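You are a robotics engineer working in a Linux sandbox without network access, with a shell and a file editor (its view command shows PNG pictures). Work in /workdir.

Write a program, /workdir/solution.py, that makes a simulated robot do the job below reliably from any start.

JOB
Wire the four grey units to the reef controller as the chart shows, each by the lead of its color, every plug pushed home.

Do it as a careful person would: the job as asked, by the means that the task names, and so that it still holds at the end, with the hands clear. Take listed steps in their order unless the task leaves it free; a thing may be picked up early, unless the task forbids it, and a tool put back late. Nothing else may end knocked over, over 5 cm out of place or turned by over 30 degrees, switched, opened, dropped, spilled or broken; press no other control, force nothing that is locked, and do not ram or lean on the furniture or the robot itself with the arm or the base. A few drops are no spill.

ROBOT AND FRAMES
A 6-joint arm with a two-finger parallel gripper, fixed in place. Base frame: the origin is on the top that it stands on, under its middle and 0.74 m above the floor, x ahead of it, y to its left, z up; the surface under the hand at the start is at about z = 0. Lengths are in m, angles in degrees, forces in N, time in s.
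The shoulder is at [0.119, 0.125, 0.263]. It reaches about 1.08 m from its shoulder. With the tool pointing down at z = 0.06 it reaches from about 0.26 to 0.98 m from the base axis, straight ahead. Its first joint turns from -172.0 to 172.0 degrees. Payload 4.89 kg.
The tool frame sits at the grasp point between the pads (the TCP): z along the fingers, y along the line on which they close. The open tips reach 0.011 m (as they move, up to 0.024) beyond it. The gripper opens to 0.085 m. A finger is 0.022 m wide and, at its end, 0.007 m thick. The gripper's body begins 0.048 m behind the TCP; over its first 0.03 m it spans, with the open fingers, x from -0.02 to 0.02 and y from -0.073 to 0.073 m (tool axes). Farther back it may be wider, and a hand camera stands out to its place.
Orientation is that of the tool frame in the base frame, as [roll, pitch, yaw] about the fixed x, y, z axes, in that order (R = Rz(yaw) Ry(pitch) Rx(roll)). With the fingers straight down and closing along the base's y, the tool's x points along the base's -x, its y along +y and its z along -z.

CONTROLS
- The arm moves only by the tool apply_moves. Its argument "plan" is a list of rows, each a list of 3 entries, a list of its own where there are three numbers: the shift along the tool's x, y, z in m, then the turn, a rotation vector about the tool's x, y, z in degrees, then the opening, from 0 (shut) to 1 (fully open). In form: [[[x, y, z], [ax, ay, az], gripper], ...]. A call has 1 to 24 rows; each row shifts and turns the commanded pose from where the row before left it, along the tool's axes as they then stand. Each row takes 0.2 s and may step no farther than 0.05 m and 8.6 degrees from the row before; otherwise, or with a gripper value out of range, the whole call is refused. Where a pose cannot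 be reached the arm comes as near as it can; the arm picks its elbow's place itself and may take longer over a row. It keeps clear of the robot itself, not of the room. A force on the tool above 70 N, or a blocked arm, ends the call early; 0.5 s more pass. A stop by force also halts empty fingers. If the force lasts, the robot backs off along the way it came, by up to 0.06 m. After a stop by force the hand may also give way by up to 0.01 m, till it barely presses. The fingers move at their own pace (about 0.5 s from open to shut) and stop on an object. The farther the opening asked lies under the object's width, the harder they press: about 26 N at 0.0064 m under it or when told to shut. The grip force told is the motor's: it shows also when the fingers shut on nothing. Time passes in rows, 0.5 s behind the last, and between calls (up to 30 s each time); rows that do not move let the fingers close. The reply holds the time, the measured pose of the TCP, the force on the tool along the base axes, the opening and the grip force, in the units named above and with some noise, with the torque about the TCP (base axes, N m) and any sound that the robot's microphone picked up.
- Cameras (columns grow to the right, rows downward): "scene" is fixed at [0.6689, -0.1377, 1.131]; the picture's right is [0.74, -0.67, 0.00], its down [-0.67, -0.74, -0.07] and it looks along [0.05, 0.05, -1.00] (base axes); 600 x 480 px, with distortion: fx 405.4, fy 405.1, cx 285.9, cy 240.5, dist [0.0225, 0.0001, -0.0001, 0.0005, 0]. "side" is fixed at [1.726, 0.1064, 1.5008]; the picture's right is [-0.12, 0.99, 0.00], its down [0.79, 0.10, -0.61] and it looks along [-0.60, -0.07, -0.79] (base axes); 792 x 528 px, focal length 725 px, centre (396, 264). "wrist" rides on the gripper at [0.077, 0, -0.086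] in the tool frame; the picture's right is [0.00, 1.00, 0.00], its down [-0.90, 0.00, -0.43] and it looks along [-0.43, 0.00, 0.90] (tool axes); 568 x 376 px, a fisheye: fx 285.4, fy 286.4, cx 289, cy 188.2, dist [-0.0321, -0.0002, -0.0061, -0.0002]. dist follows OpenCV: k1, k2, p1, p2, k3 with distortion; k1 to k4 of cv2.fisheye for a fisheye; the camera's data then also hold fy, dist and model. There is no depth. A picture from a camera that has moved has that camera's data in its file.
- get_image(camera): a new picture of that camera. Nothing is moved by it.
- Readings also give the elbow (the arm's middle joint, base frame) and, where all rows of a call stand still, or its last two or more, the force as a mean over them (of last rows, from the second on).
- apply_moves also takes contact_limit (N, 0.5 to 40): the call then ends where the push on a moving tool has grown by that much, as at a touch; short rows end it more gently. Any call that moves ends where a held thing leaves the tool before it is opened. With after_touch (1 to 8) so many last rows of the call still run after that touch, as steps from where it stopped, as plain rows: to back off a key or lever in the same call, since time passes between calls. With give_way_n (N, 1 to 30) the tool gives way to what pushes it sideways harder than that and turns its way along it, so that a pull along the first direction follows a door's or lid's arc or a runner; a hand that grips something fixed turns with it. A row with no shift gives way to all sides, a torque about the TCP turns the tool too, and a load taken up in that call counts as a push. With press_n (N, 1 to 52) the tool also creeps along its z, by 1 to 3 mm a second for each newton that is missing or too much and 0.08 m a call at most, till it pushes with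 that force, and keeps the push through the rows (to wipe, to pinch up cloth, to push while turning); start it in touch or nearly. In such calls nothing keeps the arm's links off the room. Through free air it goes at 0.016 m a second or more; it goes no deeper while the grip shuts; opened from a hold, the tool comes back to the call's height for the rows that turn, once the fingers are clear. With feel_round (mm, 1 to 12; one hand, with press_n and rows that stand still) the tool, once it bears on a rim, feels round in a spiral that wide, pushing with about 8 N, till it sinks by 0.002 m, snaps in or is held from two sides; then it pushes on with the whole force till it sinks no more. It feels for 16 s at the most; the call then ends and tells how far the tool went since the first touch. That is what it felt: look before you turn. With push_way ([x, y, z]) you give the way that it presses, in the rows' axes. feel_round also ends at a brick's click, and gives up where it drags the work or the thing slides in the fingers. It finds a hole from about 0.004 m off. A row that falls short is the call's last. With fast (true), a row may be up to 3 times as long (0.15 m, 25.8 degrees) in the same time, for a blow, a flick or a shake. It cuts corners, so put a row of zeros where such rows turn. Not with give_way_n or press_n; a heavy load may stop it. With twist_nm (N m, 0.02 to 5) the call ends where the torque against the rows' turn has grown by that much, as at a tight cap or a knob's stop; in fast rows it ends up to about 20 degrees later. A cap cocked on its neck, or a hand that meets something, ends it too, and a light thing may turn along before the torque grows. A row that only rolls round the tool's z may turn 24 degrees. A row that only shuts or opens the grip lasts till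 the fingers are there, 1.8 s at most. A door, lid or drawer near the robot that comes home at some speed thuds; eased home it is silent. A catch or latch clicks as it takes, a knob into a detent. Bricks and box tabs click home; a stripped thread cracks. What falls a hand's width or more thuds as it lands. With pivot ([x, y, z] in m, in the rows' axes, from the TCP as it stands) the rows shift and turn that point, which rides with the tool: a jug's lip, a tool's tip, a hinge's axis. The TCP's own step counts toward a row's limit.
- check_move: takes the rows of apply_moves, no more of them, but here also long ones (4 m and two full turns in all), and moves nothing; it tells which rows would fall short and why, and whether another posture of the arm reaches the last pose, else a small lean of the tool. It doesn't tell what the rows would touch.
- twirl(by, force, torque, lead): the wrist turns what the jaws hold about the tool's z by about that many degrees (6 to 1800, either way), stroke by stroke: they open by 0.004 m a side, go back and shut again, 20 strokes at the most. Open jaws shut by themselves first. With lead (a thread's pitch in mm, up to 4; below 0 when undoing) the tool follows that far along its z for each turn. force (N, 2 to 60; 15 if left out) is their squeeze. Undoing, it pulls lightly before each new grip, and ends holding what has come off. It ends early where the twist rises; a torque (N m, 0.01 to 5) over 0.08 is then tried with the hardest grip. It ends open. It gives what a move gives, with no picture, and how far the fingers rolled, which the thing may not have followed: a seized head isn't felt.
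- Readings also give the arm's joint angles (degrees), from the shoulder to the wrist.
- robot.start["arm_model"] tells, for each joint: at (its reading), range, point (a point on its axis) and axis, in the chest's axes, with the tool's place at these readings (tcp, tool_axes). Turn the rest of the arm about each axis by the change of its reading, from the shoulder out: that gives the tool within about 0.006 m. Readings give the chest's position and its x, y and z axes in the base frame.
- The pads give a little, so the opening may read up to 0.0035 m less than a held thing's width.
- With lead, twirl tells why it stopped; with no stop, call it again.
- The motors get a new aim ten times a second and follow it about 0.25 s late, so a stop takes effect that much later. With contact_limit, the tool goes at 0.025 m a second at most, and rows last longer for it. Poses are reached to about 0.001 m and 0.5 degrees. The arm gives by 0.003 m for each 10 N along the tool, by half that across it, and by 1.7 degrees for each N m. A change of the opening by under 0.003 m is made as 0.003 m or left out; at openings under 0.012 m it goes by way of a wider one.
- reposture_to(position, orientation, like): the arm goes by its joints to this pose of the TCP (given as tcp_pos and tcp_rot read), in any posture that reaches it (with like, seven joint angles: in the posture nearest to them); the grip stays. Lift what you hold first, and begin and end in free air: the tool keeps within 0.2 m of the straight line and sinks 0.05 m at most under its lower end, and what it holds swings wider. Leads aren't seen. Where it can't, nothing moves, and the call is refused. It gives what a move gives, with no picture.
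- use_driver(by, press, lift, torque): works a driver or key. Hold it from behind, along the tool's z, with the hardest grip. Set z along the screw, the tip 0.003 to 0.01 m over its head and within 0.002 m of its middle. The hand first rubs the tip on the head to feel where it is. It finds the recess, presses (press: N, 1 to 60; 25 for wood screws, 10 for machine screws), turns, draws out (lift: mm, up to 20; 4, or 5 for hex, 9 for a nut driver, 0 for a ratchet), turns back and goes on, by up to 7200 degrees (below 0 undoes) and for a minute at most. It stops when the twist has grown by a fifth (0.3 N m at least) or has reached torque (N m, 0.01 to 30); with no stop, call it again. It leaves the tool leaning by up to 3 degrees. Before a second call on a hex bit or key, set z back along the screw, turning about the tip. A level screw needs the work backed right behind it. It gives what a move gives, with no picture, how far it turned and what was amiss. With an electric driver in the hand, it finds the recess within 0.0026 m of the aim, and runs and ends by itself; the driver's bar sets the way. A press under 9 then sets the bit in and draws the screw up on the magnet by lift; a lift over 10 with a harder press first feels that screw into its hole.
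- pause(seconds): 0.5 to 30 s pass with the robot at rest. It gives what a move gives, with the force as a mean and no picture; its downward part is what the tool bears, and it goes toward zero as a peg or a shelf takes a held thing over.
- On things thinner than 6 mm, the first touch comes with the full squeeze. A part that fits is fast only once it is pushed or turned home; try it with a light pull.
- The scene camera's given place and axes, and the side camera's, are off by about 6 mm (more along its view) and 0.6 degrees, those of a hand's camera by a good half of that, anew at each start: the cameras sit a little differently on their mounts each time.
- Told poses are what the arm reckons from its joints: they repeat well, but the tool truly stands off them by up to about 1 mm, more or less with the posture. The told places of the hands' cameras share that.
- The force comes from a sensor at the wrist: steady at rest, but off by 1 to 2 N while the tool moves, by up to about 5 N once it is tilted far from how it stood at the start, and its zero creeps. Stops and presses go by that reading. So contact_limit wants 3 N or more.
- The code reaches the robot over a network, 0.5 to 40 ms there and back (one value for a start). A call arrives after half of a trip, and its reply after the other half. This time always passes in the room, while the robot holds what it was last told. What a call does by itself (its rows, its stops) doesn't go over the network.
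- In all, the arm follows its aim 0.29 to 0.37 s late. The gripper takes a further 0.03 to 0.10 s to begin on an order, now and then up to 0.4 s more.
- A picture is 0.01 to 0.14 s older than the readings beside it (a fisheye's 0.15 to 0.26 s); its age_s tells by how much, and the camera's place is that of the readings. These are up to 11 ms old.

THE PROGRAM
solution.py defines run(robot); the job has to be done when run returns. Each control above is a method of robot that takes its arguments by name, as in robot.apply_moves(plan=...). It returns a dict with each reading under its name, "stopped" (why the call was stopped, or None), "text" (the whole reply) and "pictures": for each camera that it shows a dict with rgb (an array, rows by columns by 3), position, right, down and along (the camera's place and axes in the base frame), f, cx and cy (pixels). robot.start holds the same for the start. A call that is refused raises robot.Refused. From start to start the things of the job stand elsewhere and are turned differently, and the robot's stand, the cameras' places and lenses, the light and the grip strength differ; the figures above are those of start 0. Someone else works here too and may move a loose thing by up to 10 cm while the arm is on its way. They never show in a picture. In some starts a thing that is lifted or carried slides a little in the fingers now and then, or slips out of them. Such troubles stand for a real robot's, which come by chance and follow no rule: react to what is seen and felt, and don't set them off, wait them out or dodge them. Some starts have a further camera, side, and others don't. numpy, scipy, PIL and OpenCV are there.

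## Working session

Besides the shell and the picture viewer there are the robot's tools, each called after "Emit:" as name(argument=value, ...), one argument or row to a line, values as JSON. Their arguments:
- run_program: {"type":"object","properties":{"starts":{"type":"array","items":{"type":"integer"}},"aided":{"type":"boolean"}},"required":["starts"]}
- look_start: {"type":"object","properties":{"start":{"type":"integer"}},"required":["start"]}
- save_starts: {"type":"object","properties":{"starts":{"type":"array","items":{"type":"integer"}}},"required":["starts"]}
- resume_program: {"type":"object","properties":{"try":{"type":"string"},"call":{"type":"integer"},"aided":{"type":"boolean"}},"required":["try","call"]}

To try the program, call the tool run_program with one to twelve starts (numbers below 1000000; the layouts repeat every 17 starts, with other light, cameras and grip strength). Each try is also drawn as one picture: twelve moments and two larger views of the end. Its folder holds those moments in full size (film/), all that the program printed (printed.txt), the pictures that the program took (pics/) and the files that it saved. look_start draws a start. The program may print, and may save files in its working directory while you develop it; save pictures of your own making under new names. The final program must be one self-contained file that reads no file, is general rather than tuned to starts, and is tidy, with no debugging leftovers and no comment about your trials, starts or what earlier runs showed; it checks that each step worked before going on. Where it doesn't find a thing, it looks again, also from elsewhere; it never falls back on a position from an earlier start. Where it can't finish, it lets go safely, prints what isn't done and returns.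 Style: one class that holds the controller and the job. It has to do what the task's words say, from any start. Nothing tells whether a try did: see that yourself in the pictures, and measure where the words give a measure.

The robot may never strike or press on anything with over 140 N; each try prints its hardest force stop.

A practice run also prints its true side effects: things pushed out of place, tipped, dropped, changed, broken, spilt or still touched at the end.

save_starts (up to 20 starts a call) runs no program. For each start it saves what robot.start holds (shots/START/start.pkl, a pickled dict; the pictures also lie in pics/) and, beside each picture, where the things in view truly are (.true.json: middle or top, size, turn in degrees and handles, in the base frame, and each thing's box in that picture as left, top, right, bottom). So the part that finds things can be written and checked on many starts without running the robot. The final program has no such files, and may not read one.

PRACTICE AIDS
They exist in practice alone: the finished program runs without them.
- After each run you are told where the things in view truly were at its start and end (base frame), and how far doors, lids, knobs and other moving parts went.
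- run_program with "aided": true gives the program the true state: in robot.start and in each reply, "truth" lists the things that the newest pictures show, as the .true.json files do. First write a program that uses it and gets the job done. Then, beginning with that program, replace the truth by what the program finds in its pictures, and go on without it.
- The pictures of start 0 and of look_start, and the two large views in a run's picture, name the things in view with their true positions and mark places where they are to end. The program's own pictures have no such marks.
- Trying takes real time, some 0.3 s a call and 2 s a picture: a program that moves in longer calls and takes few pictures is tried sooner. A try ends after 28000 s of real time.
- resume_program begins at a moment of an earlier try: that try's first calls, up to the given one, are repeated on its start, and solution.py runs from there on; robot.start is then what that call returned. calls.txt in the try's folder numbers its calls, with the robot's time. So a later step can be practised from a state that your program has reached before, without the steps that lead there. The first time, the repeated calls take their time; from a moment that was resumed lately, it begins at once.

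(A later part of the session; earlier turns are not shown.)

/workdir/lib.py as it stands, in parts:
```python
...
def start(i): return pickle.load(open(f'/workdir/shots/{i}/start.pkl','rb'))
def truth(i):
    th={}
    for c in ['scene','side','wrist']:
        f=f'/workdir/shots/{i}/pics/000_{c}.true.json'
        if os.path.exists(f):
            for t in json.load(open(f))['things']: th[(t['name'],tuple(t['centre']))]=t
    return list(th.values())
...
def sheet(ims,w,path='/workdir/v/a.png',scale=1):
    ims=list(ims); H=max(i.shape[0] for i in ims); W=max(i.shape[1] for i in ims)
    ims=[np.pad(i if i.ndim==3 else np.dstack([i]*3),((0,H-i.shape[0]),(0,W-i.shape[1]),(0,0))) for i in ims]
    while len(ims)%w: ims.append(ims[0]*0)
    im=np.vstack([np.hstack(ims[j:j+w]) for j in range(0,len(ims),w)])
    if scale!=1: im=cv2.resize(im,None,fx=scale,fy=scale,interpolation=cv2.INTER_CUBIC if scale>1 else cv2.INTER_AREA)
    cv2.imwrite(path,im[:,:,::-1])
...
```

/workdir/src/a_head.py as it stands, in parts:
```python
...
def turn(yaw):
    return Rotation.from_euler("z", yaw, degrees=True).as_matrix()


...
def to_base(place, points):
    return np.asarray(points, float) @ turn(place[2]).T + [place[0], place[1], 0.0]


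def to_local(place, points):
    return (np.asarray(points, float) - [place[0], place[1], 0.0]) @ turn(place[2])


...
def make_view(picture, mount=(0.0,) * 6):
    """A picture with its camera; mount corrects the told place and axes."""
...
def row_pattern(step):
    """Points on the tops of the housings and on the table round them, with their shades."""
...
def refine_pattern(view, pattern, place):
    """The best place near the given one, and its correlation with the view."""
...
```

```bash
cd /workdir && ls && cat src/a_head.py
```

```text
base.py
kin.py
lib.py
pics
row1.pkl
row1b.pkl
rows.pkl
runs
shots
solution.py
src
start0
t1.py
t2.py
t3.py
t4.py
t5.py
t6.py
t7.py
t8.py
v
"""Wires the four grey units to the reef controller as the chart shows.

A place is (x, y, yaw) on the table. The frames of the row of housings and of
the chart have x to the right as seen from their front, y inward and z up.
A pose of the hand is (x, y, z, heading, pitch, roll): the heading is that of
the tool's x (the camera's side, where a held plug's pin points), and pitch and
roll lean the fingers away from straight down. Metres and degrees throughout.
"""
from itertools import product
from types import SimpleNamespace

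import cv2
import numpy as np
from scipy import ndimage
from scipy.optimize import least_squares, linear_sum_assignment
from scipy.spatial import cKDTree
from scipy.spatial.transform import Rotation

UP = np.array([0.0, 0.0, 1.0])
FLIP = np.diag([1.0, -1.0, -1.0])
FULL_OPENING = 0.085
PLUG_OPENING = 0.023

SOCKETS = np.array([[x, 0.0, 0.042] for x in
                    (-0.218, -0.138, -0.063, -0.021, 0.021, 0.063, 0.138, 0.218)])
UNITS, PORTS = (0, 1, 6, 7), (2, 3, 4, 5)
RING_RADIUS = 0.008

BODY = np.array([0.014, 0.0065, 0.0065])  # half sizes of a plug's body
RELIEF_END = 0.024                        # behind the body's middle
PIN = {"red": 0.014, "blue": 0.014, "green": 0.0095, "yellow": 0.0095}
HUE = {"red": 2.0, "yellow": 50.0, "green": 135.0, "blue": 220.0}

CHART_LEAN = 30.0
CHART_FOOT = np.array([0.21, 0.0965])     # half sizes
CHART_HEIGHT = 0.30                       # along the board


# ---------------------------------------------------------------- geometry

def turn(yaw):
    return Rotation.from_euler("z", yaw, degrees=True).as_matrix()


def wrap(angle):
    return (angle + 180.0) % 360.0 - 180.0


def norm(vectors):
    return np.linalg.norm(vectors, axis=-1)


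def grid(*axes):
    """Every combination of the given values, one to a row."""
    return np.stack(np.meshgrid(*axes, indexing="ij"), -1).reshape(-1, len(axes)).astype(float)


def to_base(place, points):
    return np.asarray(points, float) @ turn(place[2]).T + [place[0], place[1], 0.0]


def to_local(place, points):
    return (np.asarray(points, float) - [place[0], place[1], 0.0]) @ turn(place[2])


def axes_of(poses):
    """The tool's axes, as columns, of one pose or many."""
    angles = np.asarray(poses, float)[..., [3, 5, 4]] * [1, 1, -1]
    return Rotation.from_euler("ZXY", angles, degrees=True).as_matrix() @ FLIP


def shifted(pose, offset):
    return np.r_[pose[:3] + offset, pose[3:]]


def box(place, centre, half, lean=0.0):
    tilt = Rotation.from_euler("x", -lean, degrees=True).as_matrix()
    return to_base(place, centre), turn(place[2]) @ tilt, np.array(half, float)


def gap_to(balls, boxes):
    """The least distance of each set of balls (x, y, z, radius) from the boxes."""
    gap = np.full(balls.shape[:-2], 1.0)
    for centre, axes, half in boxes:
        beyond = np.abs((balls[..., :3] - centre) @ axes) - half
        distance = norm(np.maximum(beyond, 0)) + np.minimum(beyond.max(-1), 0)
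        gap = np.minimum(gap, (distance - balls[..., 3]).min(-1))
    return gap


def ray_range(origin, rays, boxes, grow=0.0):
    """How far each ray goes before it meets a box; infinite if it meets none."""
    reach = np.full(rays.shape[:-1], np.inf)
    for centre, axes, half in boxes:
        start, way = (origin - centre) @ axes, rays @ axes + 1e-12
        first, second = (-half - grow - start) / way, (half + grow - start) / way
        enter, leave = np.minimum(first, second).max(-1), np.maximum(first, second).min(-1)
        reach = np.where((enter < leave) & (enter > 0), np.minimum(reach, enter), reach)
    return reach


def on_board(across, height):
    """Points of the chart's printed face, in the chart's frame."""
    lean = np.radians(CHART_LEAN)
    return np.stack(np.broadcast_arrays(across, height * np.sin(lean) - CHART_FOOT[1],
                                        height * np.cos(lean) + 0.003), -1)


def row_boxes(place):
    return [box(place, [0, 0.036, 0.038], [0.252, 0.034, 0.038]),
            box(place, [0, 0.046, 0.041], [0.091, 0.044, 0.041])]


def chart_boxes(place):
    return [box(place, on_board(0.0, CHART_HEIGHT / 2), [0.21, 0.003, 0.153], CHART_LEAN),
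            box(place, [0, 0.035, 0.04], [0.14, 0.06, 0.04]),
            box(place, [0, 0.025, 0.12], [0.14, 0.035, 0.04])]


# ----------------------------------------------------------------- cameras

def make_view(picture, mount=(0.0,) * 6):
    """A picture with its camera; mount corrects the told place and axes."""
    left, _, right = np.linalg.svd(np.array([picture[k] for k in ("right", "down", "along")]).T)
    told = left @ right
    return SimpleNamespace(
        rgb=np.ascontiguousarray(picture["rgb"]),
        origin=np.array(picture["position"], float) + told @ mount[:3],
        axes=told @ Rotation.from_rotvec(mount[3:]).as_matrix(),
        focal=np.array([picture["f"], picture.get("fy", picture["f"])]),
        centre=np.array([picture["cx"], picture["cy"]]),
        dist=np.array(picture.get("dist", np.zeros(5)), float),
        fisheye=picture.get("model") == "fisheye")


def fisheye_stretch(view, angle):
    return np.polyval(np.r_[view.dist[3::-1], 1.0], angle ** 2)


def project(view, points):
    seen = (np.asarray(points, float) - view.origin) @ view.axes
    radius = norm(seen[..., :2]) + 1e-12
    angle = np.minimum(np.arctan2(radius, seen[..., 2]), 1.4)
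    if view.fisheye:
        spread = angle * fisheye_stretch(view, angle)
    else:
        spread = np.tan(angle)
        spread = spread * np.polyval([view.dist[1], view.dist[0], 1.0], np.minimum(spread, 1.5) ** 2)
    return seen[..., :2] * (spread / radius)[..., None] * view.focal + view.centre


def rays_of(view, pixels):
    """Unit rays through pixels of the hand's fisheye camera."""
    flat = (np.asarray(pixels, float) - view.centre) / view.focal
    angle = spread = norm(flat) + 1e-12
    for _ in range(8):
        angle = np.minimum(spread / fisheye_stretch(view, angle), 1.4)
    return np.concatenate([flat * (np.sin(angle) / spread)[..., None],
                           np.cos(angle)[..., None]], -1) @ view.axes.T


def in_picture(view, pixels, border=0):
    size = np.array(view.rgb.shape[1::-1])
    inside = ((pixels >= border) & (pixels <= size - 1 - border)).all(-1)
    if view.fisheye:
        inside &= norm(pixels - view.centre) < size[0] / 2 - border
    return inside


def shades_at(view, points, blur=0.0):
    """Brightness at a 2-D array of points; colours count as dark."""
    shade = view.rgb.min(2).astype(np.float32)
    if blur:
        shade = cv2.GaussianBlur(shade, (0, 0), blur)
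    pixels = project(view, points).astype(np.float32)
    values = cv2.remap(shade, pixels[..., 0], pixels[..., 1], cv2.INTER_LINEAR)
    return np.where(in_picture(view, pixels), values, np.median(shade))


def standardised(values):
    values = values - values.mean(-1, keepdims=True)
    return values / (norm(values)[..., None] + 1e-6)


# ------------------------------------------- the housings and the chart

def row_pattern(step):
    """Points on the tops of the housings and on the table round them, with their shades."""
    x, y = grid(np.arange(-0.25, 0.251, step), np.arange(0.006, 0.09, step)).T

    def patch(left, right, near, far):
        return (x > left) & (x < right) & (y > near) & (y < far)

    shade = np.full(x.shape, 0.15)
    shade[patch(-0.076, 0.076, 0.012, 0.024)] = 0.45
    shade[patch(-0.078, 0.0115, 0.034, 0.077)] = 0.65
    for middle in SOCKETS[UNITS, 0]:
        shade[patch(middle - 0.034, middle + 0.034, 0, 0.07)] = 0.42
        shade[patch(middle - 0.028, middle + 0.028, 0.01, 0.024)] = 0.6
        shade[np.hypot(x - middle + 0.02, y - 0.049) < 0.009] = 0.2
    controller = np.abs(x) < 0.091
    on_top = controller | (y < 0.07)
    table = grid(np.arange(-0.25, 0.251, step * 1.5), [-0.05, 0.14], [0.0])
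    points = np.c_[x, y, np.where(controller, 0.082, 0.076)][on_top]
    return np.vstack([points, table]), np.r_[shade[on_top], np.full(len(table), 0.7)]


def chart_lines():
    """Heights along the board of the chart's four lines, from the top."""
    return 0.2165 - 0.0585 * np.arange(4)


def chart_pattern(step):
    """Points on the chart, with their shades: dark port boxes and coloured bars."""
    across, height = grid(np.arange(-0.2, 0.205, step), np.arange(0.01, 0.255, step / 1.5)).T
    shade = np.full(across.shape, 0.7)
    for line in chart_lines():
        shade[(np.abs(across + 0.131) < 0.04) & (np.abs(height - line) < 0.009)] = 0.45
        shade[(np.abs(across - 0.012) < 0.085) & (np.abs(height - line + 0.006) < 0.005)] = 0.2
        shade[(np.abs(across - 0.143) < 0.047) & (np.abs(height - line) < 0.0225)] = 0.15
    return on_board(across, height), shade


def search_pattern(views, pattern, low, high, yaws):
    """The places between two corners where a pattern matches the views, best first."""
    points, shades = pattern
    cell, rim = 0.01, 32
    xs, ys = (np.arange(a - rim * cell, b + rim * cell, cell) for a, b in zip(low, high))
    wide, deep = len(xs) - 2 * rim, len(ys) - 2 * rim
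    weights = standardised(shades).astype(np.float32)
    total = np.zeros((len(yaws), wide, deep))
    for view in views:
        layers = {}
        for z in np.unique(points[:, 2]):
            plane = grid(xs, ys, [z]).reshape(len(xs), len(ys), 3)
            layers[z] = np.sqrt(shades_at(view, plane, 1.3)).astype(np.float32)
        for index, yaw in enumerate(yaws):
            cells = np.round(points @ turn(yaw).T / cell).astype(int) + rim
            match, mean, power = np.zeros((3, wide, deep), np.float32)
            for (i, j, _), z, weight in zip(cells, points[:, 2], weights):
                part = layers[z][i:i + wide, j:j + deep]
                match += weight * part
                mean += part
                power += part * part
            match /= np.sqrt(np.maximum(power - mean ** 2 / len(points), 0) + 0.2 * len(points))
            total[index] += np.maximum(ndimage.maximum_filter(match, 2), 0) ** 3
    places = []
    for _ in range(6):
        index, i, j = np.unravel_index(total.argmax(), total.shape)
        places.append(np.array([xs[i + rim], ys[j + rim], yaws[index]]))
        total[np.abs(wrap(yaws - yaws[index])) < 15, max(i - 3, 0):i + 4, max(j - 3, 0):j + 4] = -1
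    return places


def refine_pattern(view, pattern, place):
    """The best place near the given one, and its correlation with the view."""
    points, shades = pattern
    steps = grid(*[(0, -1, 1)] * 3)
    for size in (0.008, 0.008, 0.004, 0.004, 0.002, 0.002, 0.001):
        places = place + steps * [size, size, size * 250]
        seen = shades_at(view, np.array([to_base(p, points) for p in places]), 0.6 + size * 150)
        scores = standardised(np.sqrt(seen)) @ standardised(shades)
        place = places[scores.argmax()]
    return scores.max(), place


def find_ring(view, row, socket, reach):
    """The pixel of the socket's ring if it shows within reach of its place, else None."""
    cell = 0.00025
    half = int(1.35 * RING_RADIUS / cell)
    offsets = np.arange(-half - int(reach / cell), half + int(reach / cell) + 1) * cell
    face = grid(offsets, [0.0], offsets).reshape(len(offsets), -1, 3)
    inner = slice(len(offsets) // 2 - half, len(offsets) // 2 + half + 1)
    radius = norm(face[inner, inner])
    ring = cv2.GaussianBlur(((radius < RING_RADIUS) & (radius > 0.003)).astype(np.float32), (0, 0), 3)
    seen = shades_at(view, to_base(row, face + socket)).astype(np.float32)
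    match = cv2.matchTemplate(seen, ring, cv2.TM_CCOEFF_NORMED)
    i, j = np.unravel_index(match.argmax(), match.shape)
    pixel = project(view, to_base(row, socket + face[i + half, j + half]))
    return pixel if match[i, j] > 0.8 and in_picture(view, pixel, 15) else None


def lettering(view, points, dark):
    """The print on a patch of points, cut to its outline and scaled to a standard size."""
    ink = cv2.GaussianBlur(shades_at(view, points).astype(np.float32), (0, 0), 1.0) * (-1 if dark else 1)
    ink -= cv2.morphologyEx(ink, cv2.MORPH_OPEN, np.ones((21, 21)))
    marked = ink > 0.5 * np.percentile(ink, 97)
    rows, columns = (np.flatnonzero(marked.sum(axis) > 1) for axis in (1, 0))
    if len(rows) and len(columns):
        ink = ink[rows[0]:rows[-1] + 1, columns[0]:columns[-1] + 1]
    return standardised(cv2.GaussianBlur(cv2.resize(ink, (32, 64)), (0, 0), 1.3).ravel())
```

```bash
cd /workdir && cat lib.py kin.py base.py; cat solution.py
```

```text
import numpy as np, cv2, pickle, json, os
from scipy.spatial.transform import Rotation as Rot
IDS=[0,1,2,3,4,5,6,7,8,9,10,11,12,14,15,16]
def start(i): return pickle.load(open(f'/workdir/shots/{i}/start.pkl','rb'))
def truth(i):
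    th={}
    for c in ['scene','side','wrist']:
        f=f'/workdir/shots/{i}/pics/000_{c}.true.json'
        if os.path.exists(f):
            for t in json.load(open(f))['things']: th[(t['name'],tuple(t['centre']))]=t
    return list(th.values())
def loadpic(path):
    p=json.load(open(path[:-4]+'.json')); p['rgb']=cv2.imread(path)[:,:,::-1].copy(); return p
class Cam:
    def __init__(s,p):
        s.rgb=p['rgb']; s.pos=np.array(p['position'],float)
        R=np.array([p['right'],p['down'],p['along']],float).T
        u,_,vt=np.linalg.svd(R); s.R=u@vt
        s.f=np.array([p['f'],p.get('fy',p['f'])]); s.c=np.array([p['cx'],p['cy']])
        s.model=p.get('model'); s.d=np.array(p.get('dist',np.zeros(5)),float)
    def project(s,P):
        q=(np.asarray(P,float)-s.pos)@s.R
        if s.model=='fisheye':
            r=np.hypot(q[...,0],q[...,1])+1e-12; t=np.arctan2(r,q[...,2]); t=np.minimum(t,1.4); t2=t*t
            k=s.d; g=t*(1+t2*(k[0]+t2*(k[1]+t2*(k[2]+t2*k[3]))))/r
            xy=q[...,:2]*g[...,None]
        else:
            z=np.maximum(q[...,2],1e-3); x=q[...,0]/z; y=q[...,1]/z; r2=x*x+y*y; k=s.d
            g=1+r2*(k[0]+r2*(k[1]+r2*k[4]))
            xy=np.stack([x*g+2*k[2]*x*y+k[3]*(r2+2*x*x),y*g+k[2]*(r2+2*y*y)+2*k[3]*x*y],-1)
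        return xy*s.f+s.c
    def sample(s,P):
        uv=s.project(P).astype(np.float32)
        return cv2.remap(s.rgb,uv[...,0],uv[...,1],cv2.INTER_LINEAR)
    def rays(s,uv):
        xy=(np.asarray(uv,float)-s.c)/s.f
        if s.model=='fisheye':
            rd=np.linalg.norm(xy,axis=-1)+1e-12; t=rd.copy(); k=s.d
            for _ in range(12):
                t2=t*t; t=np.minimum(rd/(1+t2*(k[0]+t2*(k[1]+t2*(k[2]+t2*k[3])))),1.4)
            q=np.concatenate([xy*(np.sin(t)/rd)[...,None],np.cos(t)[...,None]],-1)
        else:
            u=cv2.undistortPoints(xy.reshape(-1,1,2),np.eye(3),s.d).reshape(xy.shape)
            q=np.concatenate([u,np.ones(u.shape[:-1]+(1,))],-1); q/=np.linalg.norm(q,axis=-1,keepdims=True)
        return q@s.R.T
    def on_z(s,uv,z):
        d=s.rays(uv); return s.pos+d*((z-s.pos[2])/d[...,2])[...,None]
def sheet(ims,w,path='/workdir/v/a.png',scale=1):
    ims=list(ims); H=max(i.shape[0] for i in ims); W=max(i.shape[1] for i in ims)
    ims=[np.pad(i if i.ndim==3 else np.dstack([i]*3),((0,H-i.shape[0]),(0,W-i.shape[1]),(0,0))) for i in ims]
    while len(ims)%w: ims.append(ims[0]*0)
    im=np.vstack([np.hstack(ims[j:j+w]) for j in range(0,len(ims),w)])
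    if scale!=1: im=cv2.resize(im,None,fx=scale,fy=scale,interpolation=cv2.INTER_CUBIC if scale>1 else cv2.INTER_AREA)
    cv2.imwrite(path,im[:,:,::-1])
import copy
from scipy.optimize import least_squares
np.set_printoptions(precision=4,suppress=True,linewidth=200)
Z=np.array([0,0,1.])
def cc(c,cal):
    d=copy.copy(c); d.pos=c.pos+c.R@cal[:3]; d.R=c.R@Rot.from_rotvec(cal[3:6]).as_matrix(); return d
def ring(cam,X,e,R=0.008,search=0.012):
    px=0.00025; n=int((search+R*1.35)/px); g=np.arange(-n,n+1)*px
    S,H=np.meshgrid(g,-g); G=X+S[...,None]*e+H[...,None]*Z
    im=cam.sample(G).astype(np.float32).mean(2)
    m=int(R*1.35/px); r=np.hypot(S,H)[n-m:n+m+1,n-m:n+m+1]
    t=cv2.GaussianBlur(((r<R)&(r>0.003)).astype(np.float32),(0,0),3)
    sc=cv2.matchTemplate(im,t,cv2.TM_CCOEFF_NORMED); j,i=np.unravel_index(sc[1:-1,1:-1].argmax(),(sc.shape[0]-2,)*2); j+=1;i+=1
    di=0.5*(sc[j,i-1]-sc[j,i+1])/(sc[j,i-1]-2*sc[j,i]+sc[j,i+1]-1e-9); dj=0.5*(sc[j-1,i]-sc[j+1,i])/(sc[j-1,i]-2*sc[j,i]+sc[j+1,i]-1e-9)
    Y=X+(i+di+m-n)*px*e-(j+dj+m-n)*px*Z
    return cam.project(Y),sc[j,i]
from lib import *
def tool(heading,pitch=0,roll=0):
    h=np.radians(heading); x=np.array([np.cos(h),np.sin(h),0]); z=np.array([0,0,-1.])
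    return np.stack([x,np.cross(z,x),z],1)@Rot.from_euler('XY',[roll,pitch],degrees=True).as_matrix()
O=np.array([0.06,0,0.263])
def ik(p,R):
    z=R[:,2]; W=p-0.242*z; q=W-O; r=np.hypot(*q[:2])
    if r<0.15: return None
    j1=np.arctan2(q[1],q[0])-np.arcsin(0.134/r); a=np.array([np.cos(j1),np.sin(j1),0]); n=np.cross(Z,a)
    d=np.cross(z,n); d/=np.linalg.norm(d); W1=W-0.1*d; u,v=(W1-O)@a,(W1-O)[2]
    c=(u*u+v*v-.425**2-.392**2)/(2*.425*.392)
    if not np.cos(np.radians(163))<c<np.cos(np.radians(8)): return None
    j4=np.arccos(c); j2=np.arctan2(u,v)-np.arctan2(.392*np.sin(j4),.425+.392*c)
    E=O+.425*(np.sin(j2)*a+np.cos(j2)*Z); j7=np.arctan2(np.cross(-d,R[:,0])@z,-d@R[:,0])
    S=[]
    def cap(A,B,r,k): S.extend(np.c_[np.linspace(A,B,k),np.full(k,r)])
    cap(O+.05*n,O+.145*n,.061,3)
    for t in np.arange(8)*np.pi/4: S.append(np.r_[O+.18*n+.04*(np.cos(t)*a+np.sin(t)*Z),.024])
    cap(O+.138*n,E+.138*n,.055,12); cap(E,E+.15*n,.064,4); cap(E+.007*n,W1-.127*n,.043,14); cap(W1-.145*n,W1,.044,6); cap(W1-.02*d,W,.044,5); cap(W-.02*z,p-.085*z,.043,8)
    S.append(np.r_[p+R@[.08,0,-.098],.028]); S.append(np.r_[p+R@[-.045,0,-.1],.03])
    for s in(-1,1):
        S.append(np.r_[p+R@[0,s*.045,-.058],.022]);S.append(np.r_[p+R@[0,s*.027,-.025],.016]);S.append(np.r_[p+R@[0,s*.014,0.0],.011])
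    return np.degrees([j1,j2,j4,j7]),np.array(S)
def boxd(S,c,R,h):
    q=np.abs((S[:,:3]-c)@R)-h; return np.linalg.norm(np.maximum(q,0),axis=1)+np.minimum(q.max(1),0)-S[:,3]
def frame(yaw): a=np.radians(yaw); e=np.array([np.cos(a),np.sin(a),0]); return np.stack([e,np.cross(e,Z),Z],1)
def chart_boxes(C,yaw):
    F=frame(yaw); up=F@[0,-.5,.866]; return [(C+F@[0,.0965,0]+.151*up,np.stack([F[:,0],np.cross(F[:,0],up),up],1),np.array([.21,.003,.152])),(C,F,np.array([.21,.0965,.002]))]
def row_boxes(C,yaw):
    F=frame(yaw); return [(C+F@[0,-.035,.038],F,np.array([.252,.035,.038])),(C+F@[0,-.045,.041],F,np.array([.091,.045,.041]))]
plate=[(np.array([0,-.055,.085]),np.eye(3),np.array([.15,.17,.015]))]
import numpy as np, cv2, pickle
from scipy.spatial.transform import Rotation as Rot
np.set_printoptions(precision=4,suppress=True,linewidth=200)
def tool(heading,pitch=0,roll=0):
    h=np.radians(heading); x=np.array([np.cos(h),np.sin(h),0]); z=np.array([0,0,-1.])
    R=np.stack([x,np.cross(z,x),z],1)
    return R@Rot.from_euler('XY',[roll,pitch],degrees=True).as_matrix()
class B:
    def __init__(s,robot):
        s.r=robot; s.take(robot.start); s.g=s.last['gripper_width']/0.085; s.g=min(s.g,1); s.pics=[]
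    def take(s,o):
        s.last=o; s.p=np.array(o['tcp_pos']); s.R=Rot.from_euler('xyz',o['tcp_rot'],degrees=True).as_matrix(); return o
    def go(s,p,R=None,g=None,step=0.04,hold=1,ramp=1,**kw):
        R=s.R if R is None else R; p=np.array(p,float)
        if g is not None: s.g=g
        p0,R0=s.p,s.R
        rv=Rot.from_matrix(R0.T@R).as_rotvec()
        n=int(max(1,np.ceil(np.linalg.norm(p-p0)/step),np.ceil(np.degrees(np.linalg.norm(rv))/8)))
        w=np.convolve(np.ones(n)/n,np.ones(ramp)/ramp); t=np.r_[0,np.cumsum(w)]
        rows=[]
        for i in range(len(w)):
            Ri=R0@Rot.from_rotvec(rv*t[i]).as_matrix()
            rows.append([(Ri.T@(p-p0)*w[i]).tolist(),np.degrees(rv*w[i]).tolist(),s.g])
        rows+=[[[0,0,0],[0,0,0],s.g]]*hold
        for k in range(0,len(rows),24):
            o=s.take(s.r.apply_moves(plan=rows[k:k+24],**kw))
            if o['stopped']: break
        print('go',p,'err',(s.p-p)*1000,np.degrees(Rot.from_matrix(R.T@s.R).as_rotvec()),o['stopped'],o['contact_force'],o['gripper_width'],o['clock'])
        return o
    def pic(s,c='wrist'):
        o=s.r.get_image(camera=c); s.pics.append((c,o['pictures'][c],s.p,s.R)); return o
import numpy as np, cv2, pickle
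from scipy.spatial.transform import Rotation as Rot
np.set_printoptions(precision=4,suppress=True,linewidth=200)
def tool(heading,pitch=0,roll=0):
    h=np.radians(heading); x=np.array([np.cos(h),np.sin(h),0]); z=np.array([0,0,-1.])
    R=np.stack([x,np.cross(z,x),z],1)
    return R@Rot.from_euler('XY',[roll,pitch],degrees=True).as_matrix()
class B:
    def __init__(s,robot):
        s.r=robot; s.take(robot.start); s.g=s.last['gripper_width']/0.085; s.g=min(s.g,1); s.pics=[]
    def take(s,o):
        s.last=o; s.p=np.array(o['tcp_pos']); s.R=Rot.from_euler('xyz',o['tcp_rot'],degrees=True).as_matrix(); return o
    def go(s,p,R=None,g=None,step=0.04,hold=1,ramp=1,**kw):
        R=s.R if R is None else R; p=np.array(p,float)
        if g is not None: s.g=g
        p0,R0=s.p,s.R
        rv=Rot.from_matrix(R0.T@R).as_rotvec()
        n=int(max(1,np.ceil(np.linalg.norm(p-p0)/step),np.ceil(np.degrees(np.linalg.norm(rv))/8)))
        w=np.convolve(np.ones(n)/n,np.ones(ramp)/ramp); t=np.r_[0,np.cumsum(w)]
        rows=[]
        for i in range(len(w)):
            Ri=R0@Rot.from_rotvec(rv*t[i]).as_matrix()
            rows.append([(Ri.T@(p-p0)*w[i]).tolist(),np.degrees(rv*w[i]).tolist(),s.g])
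        rows+=[[[0,0,0],[0,0,0],s.g]]*hold
        for k in range(0,len(rows),24):
            o=s.take(s.r.apply_moves(plan=rows[k:k+24],**kw))
            if o['stopped']: break
        print('go',p,'err',(s.p-p)*1000,np.degrees(Rot.from_matrix(R.T@s.R).as_rotvec()),o['stopped'],o['contact_force'],o['gripper_width'],o['clock'])
        return o
    def pic(s,c='wrist'):
        o=s.r.get_image(camera=c); s.pics.append((c,o['pictures'][c],s.p,s.R)); return o
def run(robot):
    b=B(robot); b.g=0
    a=np.radians(44.95); C=np.array([0.5726,-0.0635,0]); e=np.array([np.cos(a),np.sin(a),0]); Z=np.array([0,0,1.]); n=np.cross(e,Z); F=np.stack([e,n,Z],1)
    def snap(k):
        o=b.pic('side'); print('   ',k,' | '.join(f"{t['name'][:1]} {np.round((np.array(t['centre'])-C)@F,3)} y{t['yaw']-45:.0f} t{t['tilt']}" for t in o['truth'] if 'lead' not in t['name'] and t['name'][0] in 'g'))
    R=tool(135)
    for gap,mode in [(0.1,0),(0.2,0),(0.2,1),(0.2,2),(-0.1,0),(-0.2,0)]:
        s0=-0.063
        b.go(C+F@[s0+gap,0.0,0.43],R,step=0.03,ramp=6)
        b.go(C+F@[s0+gap,0.0,0.37],R,step=0.02,ramp=3)
        if mode==0:
            b.go(C+F@[s0+gap*0.4,0.02,0.28],R,step=0.02)
            b.go(C+F@[s0,0.035,0.12],R,step=0.02)
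        if mode==1:
            b.go(C+F@[s0+gap-0.05,0.035,0.09],R,step=0.02)
            b.go(C+F@[s0,0.035,0.09],R,step=0.02)
        if mode==2:
            b.go(C+F@[s0,0.0,0.24],R,step=0.02)
            b.go(C+F@[s0,0.035,0.12],R,step=0.02)
        snap((gap,mode))
        b.go(C+F@[s0,0.03,0.061],R,step=0.02); snap((gap,mode))
    pickle.dump(b.pics,open('pics1.pkl','wb'))
```

View /workdir/start0/pics/000_scene.png

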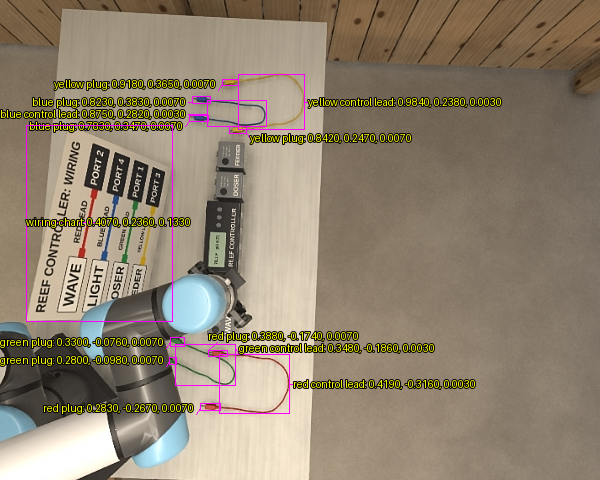

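View /workdir/start0/pics/000_side.png

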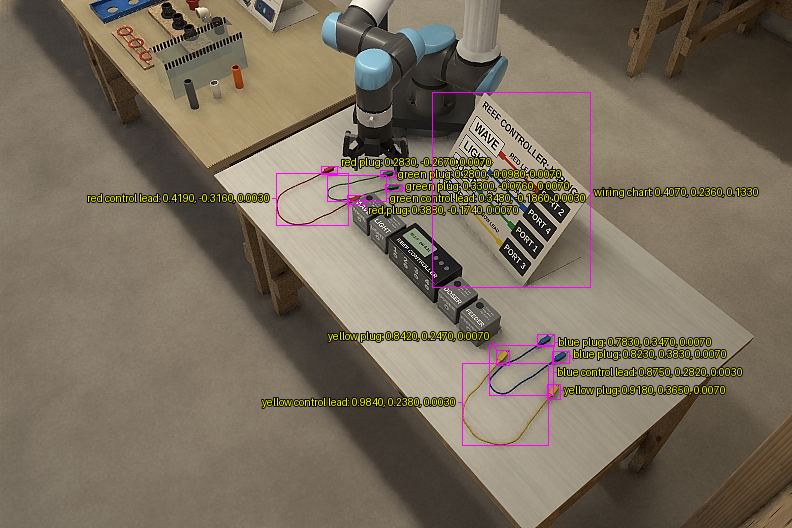

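View /workdir/start0/pics/000_wrist.png

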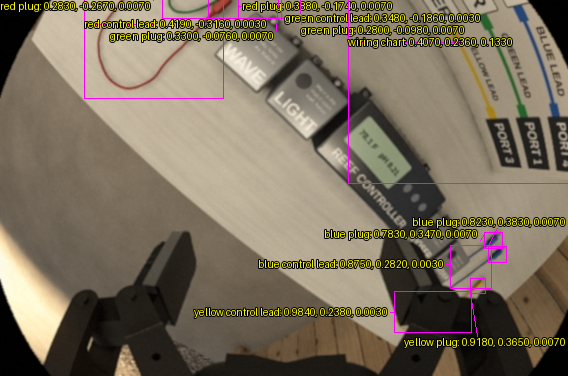

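```bash
cd /workdir && cat t8.py; python -c "
from lib import *
s=start(0)
print(s.keys())
print(s['arm_model'])
print(s['text'])
for t in truth(0): print(t)
print(pickle.load(open('rows.pkl','rb')))
"
```

```text
import sys,time; sys.path.insert(0,'src')
from a_head import *
import lib,os,pickle
R=pickle.load(open('rows.pkl','rb'))
ids=sorted(int(d) for d in os.listdir('shots') if os.path.exists(f'shots/{d}/start.pkl'))
for i in ids[int(sys.argv[1])::2]:
    t=time.time(); s=lib.start(i); views=[make_view(s['pictures'][k]) for k in ['scene','wrist']]
    pl=search_pattern(views,row_pattern(0.011),(-0.2,-0.9),(1.0,0.9),np.arange(0,360,4.))
    pat=row_pattern(0.004); sc=np.array([[refine_pattern(v,pat,p)[0] for v in views] for p in pl])
    good=[bool(norm((p-R[i%17])[:2])<0.04 and abs(wrap(p[2]-R[i%17][2]))<8) for p in pl]
    k=good.index(True) if any(good) else -1
    print(i,k,sc[k].round(2),'others',sc[~np.array(good)].max(0).round(2),good[(np.maximum(sc,0)**3).sum(1).argmax()],round(time.time()-t,1))
dict_keys(['stopped', 'text', 'clock', 'tcp_pos', 'tcp_rot', 'contact_force', 'torque', 'gripper_width', 'finger_force', 'joint angles', 'elbow', 'chest position', 'chest axes', 'pictures', 'arm_model'])
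{'at': [-25.46, 2.2, 0.0, 108.45, 110.67, 90.01, -25.46], 'range': [[-170.0, 170.0], [-95.0, 112.0], [0.0, 0.0], [2.0, 164.0], [-66.0, 273.0], [-170.0, 170.0], [-175.0, 175.0]], 'point': [[0.06, 0.0, 0.0], [0.1193, 0.1246, 0.0], [0.1193, 0.1246, 0.0], [0.0777, -0.0007, 0.4247], [0.4089, -0.1584, 0.2865], [0.4635, -0.0437, 0.2865], [0.5538, -0.0868, 0.1865]], 'axis': [[0.0, 0.0, 1.0], [0.4299, 0.9029, 0.0], [0.0, 0.0, 0.0], [0.4299, 0.9029, 0.0], [-0.4299, -0.9029, 0.0], [-0.9029, 0.43, -0.0004], [0.0003, -0.0003, -1.0]], 'slides': [False, False, False, False, False, False, False], 'tcp': [0.5539, -0.0868, 0.0445], 'tool_axes': [[-1.0, 0.0001, -0.0003], [0.0001, 1.0, -0.0003], [0.0003, -0.0003, -1.0]]}
clock: 0.0
tcp_pos: [0.5539, -0.0867, 0.3077]
tcp_rot: [180.0, 0.0, 180.0]
contact_force: [0.0, 0.0, 0.0]
torque: [0.0, 0.0, 0.0]
gripper_width: 0.0851
finger_force: 0.0
joint angles: [-25.5, 2.2, 0.0, 108.4, 110.7, 90.0, -25.5]
elbow: [0.078, -0.0011, 0.6879]
chest position: [0.0, 0.0001, 0.2631]
chest axes: [[1.0, 0.0, 0.0], [0.0, 1.0, 0.0], [0.0, 0.0, 1.0]]
{'name': 'red control lead', 'centre': [0.419, -0.316, 0.003], 'corners': [[0.299, -0.285, 0.007], [0.408, -0.39, 0.002], [0.495, -0.325, 0.002], [0.404, -0.193, 0.007]], 'top_z': 0.007, 'box': [84, -50, 223, 98]}
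{'name': 'red plug', 'centre': [0.283, -0.267, 0.007], 'size': [0.013, 0.013, 0.052], 'yaw': 41.0, 'tilt': 90, 'foot_top_z': [0.0, 0.013], 'box': [150, -59, 179, -33]}
{'name': 'red plug', 'centre': [0.388, -0.174, 0.007], 'size': [0.013, 0.013, 0.052], 'yaw': 41.0, 'tilt': 90, 'foot_top_z': [0.0, 0.013], 'box': [208, -9, 238, 18]}
{'name': 'blue control lead', 'centre': [0.875, 0.282, 0.003], 'corners': [[0.798, 0.329, 0.007], [0.907, 0.219, 0.002], [0.936, 0.247, 0.002], [0.839, 0.365, 0.007]], 'top_z': 0.007, 'box': [450, 245, 491, 288]}
{'name': 'blue plug', 'centre': [0.783, 0.347, 0.007], 'size': [0.013, 0.013, 0.052], 'yaw': 41.0, 'tilt': 90, 'foot_top_z': [0.0, 0.013], 'box': [484, 232, 502, 248]}
{'name': 'blue plug', 'centre': [0.823, 0.383, 0.007], 'size': [0.013, 0.013, 0.052], 'yaw': 41.0, 'tilt': 90, 'foot_top_z': [0.0, 0.013], 'box': [488, 246, 506, 262]}
{'name': 'green control lead', 'centre': [0.348, -0.186, 0.003], 'corners': [[0.289, -0.118, 0.007], [0.355, -0.255, 0.002], [0.39, -0.24, 0.002], [0.338, -0.096, 0.007]], 'top_z': 0.007, 'box': [162, -60, 281, 18]}
{'name': 'green plug', 'centre': [0.28, -0.098, 0.007], 'size': [0.013, 0.013, 0.048], 'yaw': 24.0, 'tilt': 90, 'foot_top_z': [0.0, 0.013], 'box': [263, -71, 297, -57]}
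{'name': 'green plug', 'centre': [0.33, -0.076, 0.007], 'size': [0.013, 0.013, 0.048], 'yaw': 24.0, 'tilt': 90, 'foot_top_z': [0.0, 0.013], 'box': [280, -44, 313, -29]}
{'name': 'yellow control lead', 'centre': [0.984, 0.238, 0.003], 'corners': [[0.936, 0.353, 0.007], [0.86, 0.235, 0.007], [1.004, 0.165, 0.002], [1.058, 0.255, 0.002]], 'top_z': 0.007, 'box': [394, 291, 471, 332]}
{'name': 'yellow plug', 'centre': [0.842, 0.247, 0.007], 'size': [0.013, 0.013, 0.048], 'yaw': 57.0, 'tilt': 90, 'foot_top_z': [0.0, 0.013]}
{'name': 'yellow plug', 'centre': [0.918, 0.365, 0.007], 'size': [0.013, 0.013, 0.048], 'yaw': 57.0, 'tilt': 90, 'foot_top_z': [0.0, 0.013], 'box': [470, 278, 485, 293]}
{'name': 'wiring chart', 'centre': [0.407, 0.236, 0.133], 'size': [0.42, 0.193, 0.265], 'yaw': 38.0, 'tilt': 0, 'foot_top_z': [0.0, 0.265], 'box': [348, -115, 595, 183]}
{0: array([ 0.63,  0.01, 45.  ]), 1: array([ 0.57, -0.05, 45.  ]), 2: array([ 0.565, -0.075, 45.   ]), 3: array([ 0.53, -0.04, 45.  ]), 4: array([ 0.465, -0.335, 90.   ]), 5: array([ 0.635,  0.015, 45.   ]), 6: array([  0.555,   0.08 , 135.   ]), 7: array([ 0.455, -0.345, 90.   ]), 8: array([  0.54,   0.45, 180.  ]), 9: array([ 0.6 , -0.04, 45.  ]), 10: array([ 0.45 , -0.345, 90.   ]), 11: array([ 0.56, -0.06, 45.  ]), 12: array([ 0.57 , -0.045, 45.   ]), 14: array([ 0.565, -0.07 , 45.   ]), 15: array([ 0.56 ,  0.085, 45.   ]), 16: array([ 0.56, -0.07, 45.  ])}
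```

```bash
cd /workdir && cat > t9.py <<'E'
import sys; sys.path.insert(0,'src')
from a_head import *
import lib,pickle
R=pickle.load(open('rows.pkl','rb'))
ims=[]; out={}
for i in lib.IDS:
    s=lib.start(i); v=make_view(s['pictures']['scene'])
    sc,row=refine_pattern(v,row_pattern(0.004),R[i]); out[i]=row
    S=380; im=np.full((330,500,3),235,np.uint8)
    def px(P):
        q=to_local(R[i],P); return tuple(int(a) for a in (250+q[0]*S,240-q[1]*S))
    def poly(place,c,h,col):
        cv2.polylines(im,[np.array([px(to_base(place,[c[0]+a*h[0],c[1]+b*h[1],0])) for a,b in[(-1,-1),(1,-1),(1,1),(-1,1)]])],True,col,1)
    poly(R[i],[0,0.036],[0.252,0.034],(0,0,0))
    poly((0,0,0),[0,-0.055],[0.15,0.165],(90,90,90)); cv2.circle(im,px([0.06,0,0]),int(0.216*S),(150,150,150)); cv2.circle(im,px([0.06,0,0]),int(0.92*S),(150,150,150))
    col={'red':(220,0,0),'blu':(0,0,220),'gre':(0,150,0),'yel':(200,170,0)}
    for t in lib.truth(i):
        if 'chart' in t['name']: poly((*t['centre'][:2],t['yaw']),[0,0],[0.21,0.0965],(160,0,160))
        elif 'lead' in t['name']: cv2.polylines(im,[np.array([px(c) for c in t['corners']])],False,col[t['name'][:3]],1)
        elif 'plug' in t['name']:
            d=turn(t['yaw']+90)[:,0]*0.025; cv2.line(im,px(t['centre']-d),px(t['centre']+d),col[t['name'][:3]],4)
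    cv2.putText(im,str(i),(5,320),0,0.7,(0,0,0),2); im[:1]=0; im[:,:1]=0; ims.append(im)
lib.sheet(ims,4)
E
python t9.py
```

```text
(no output)
```

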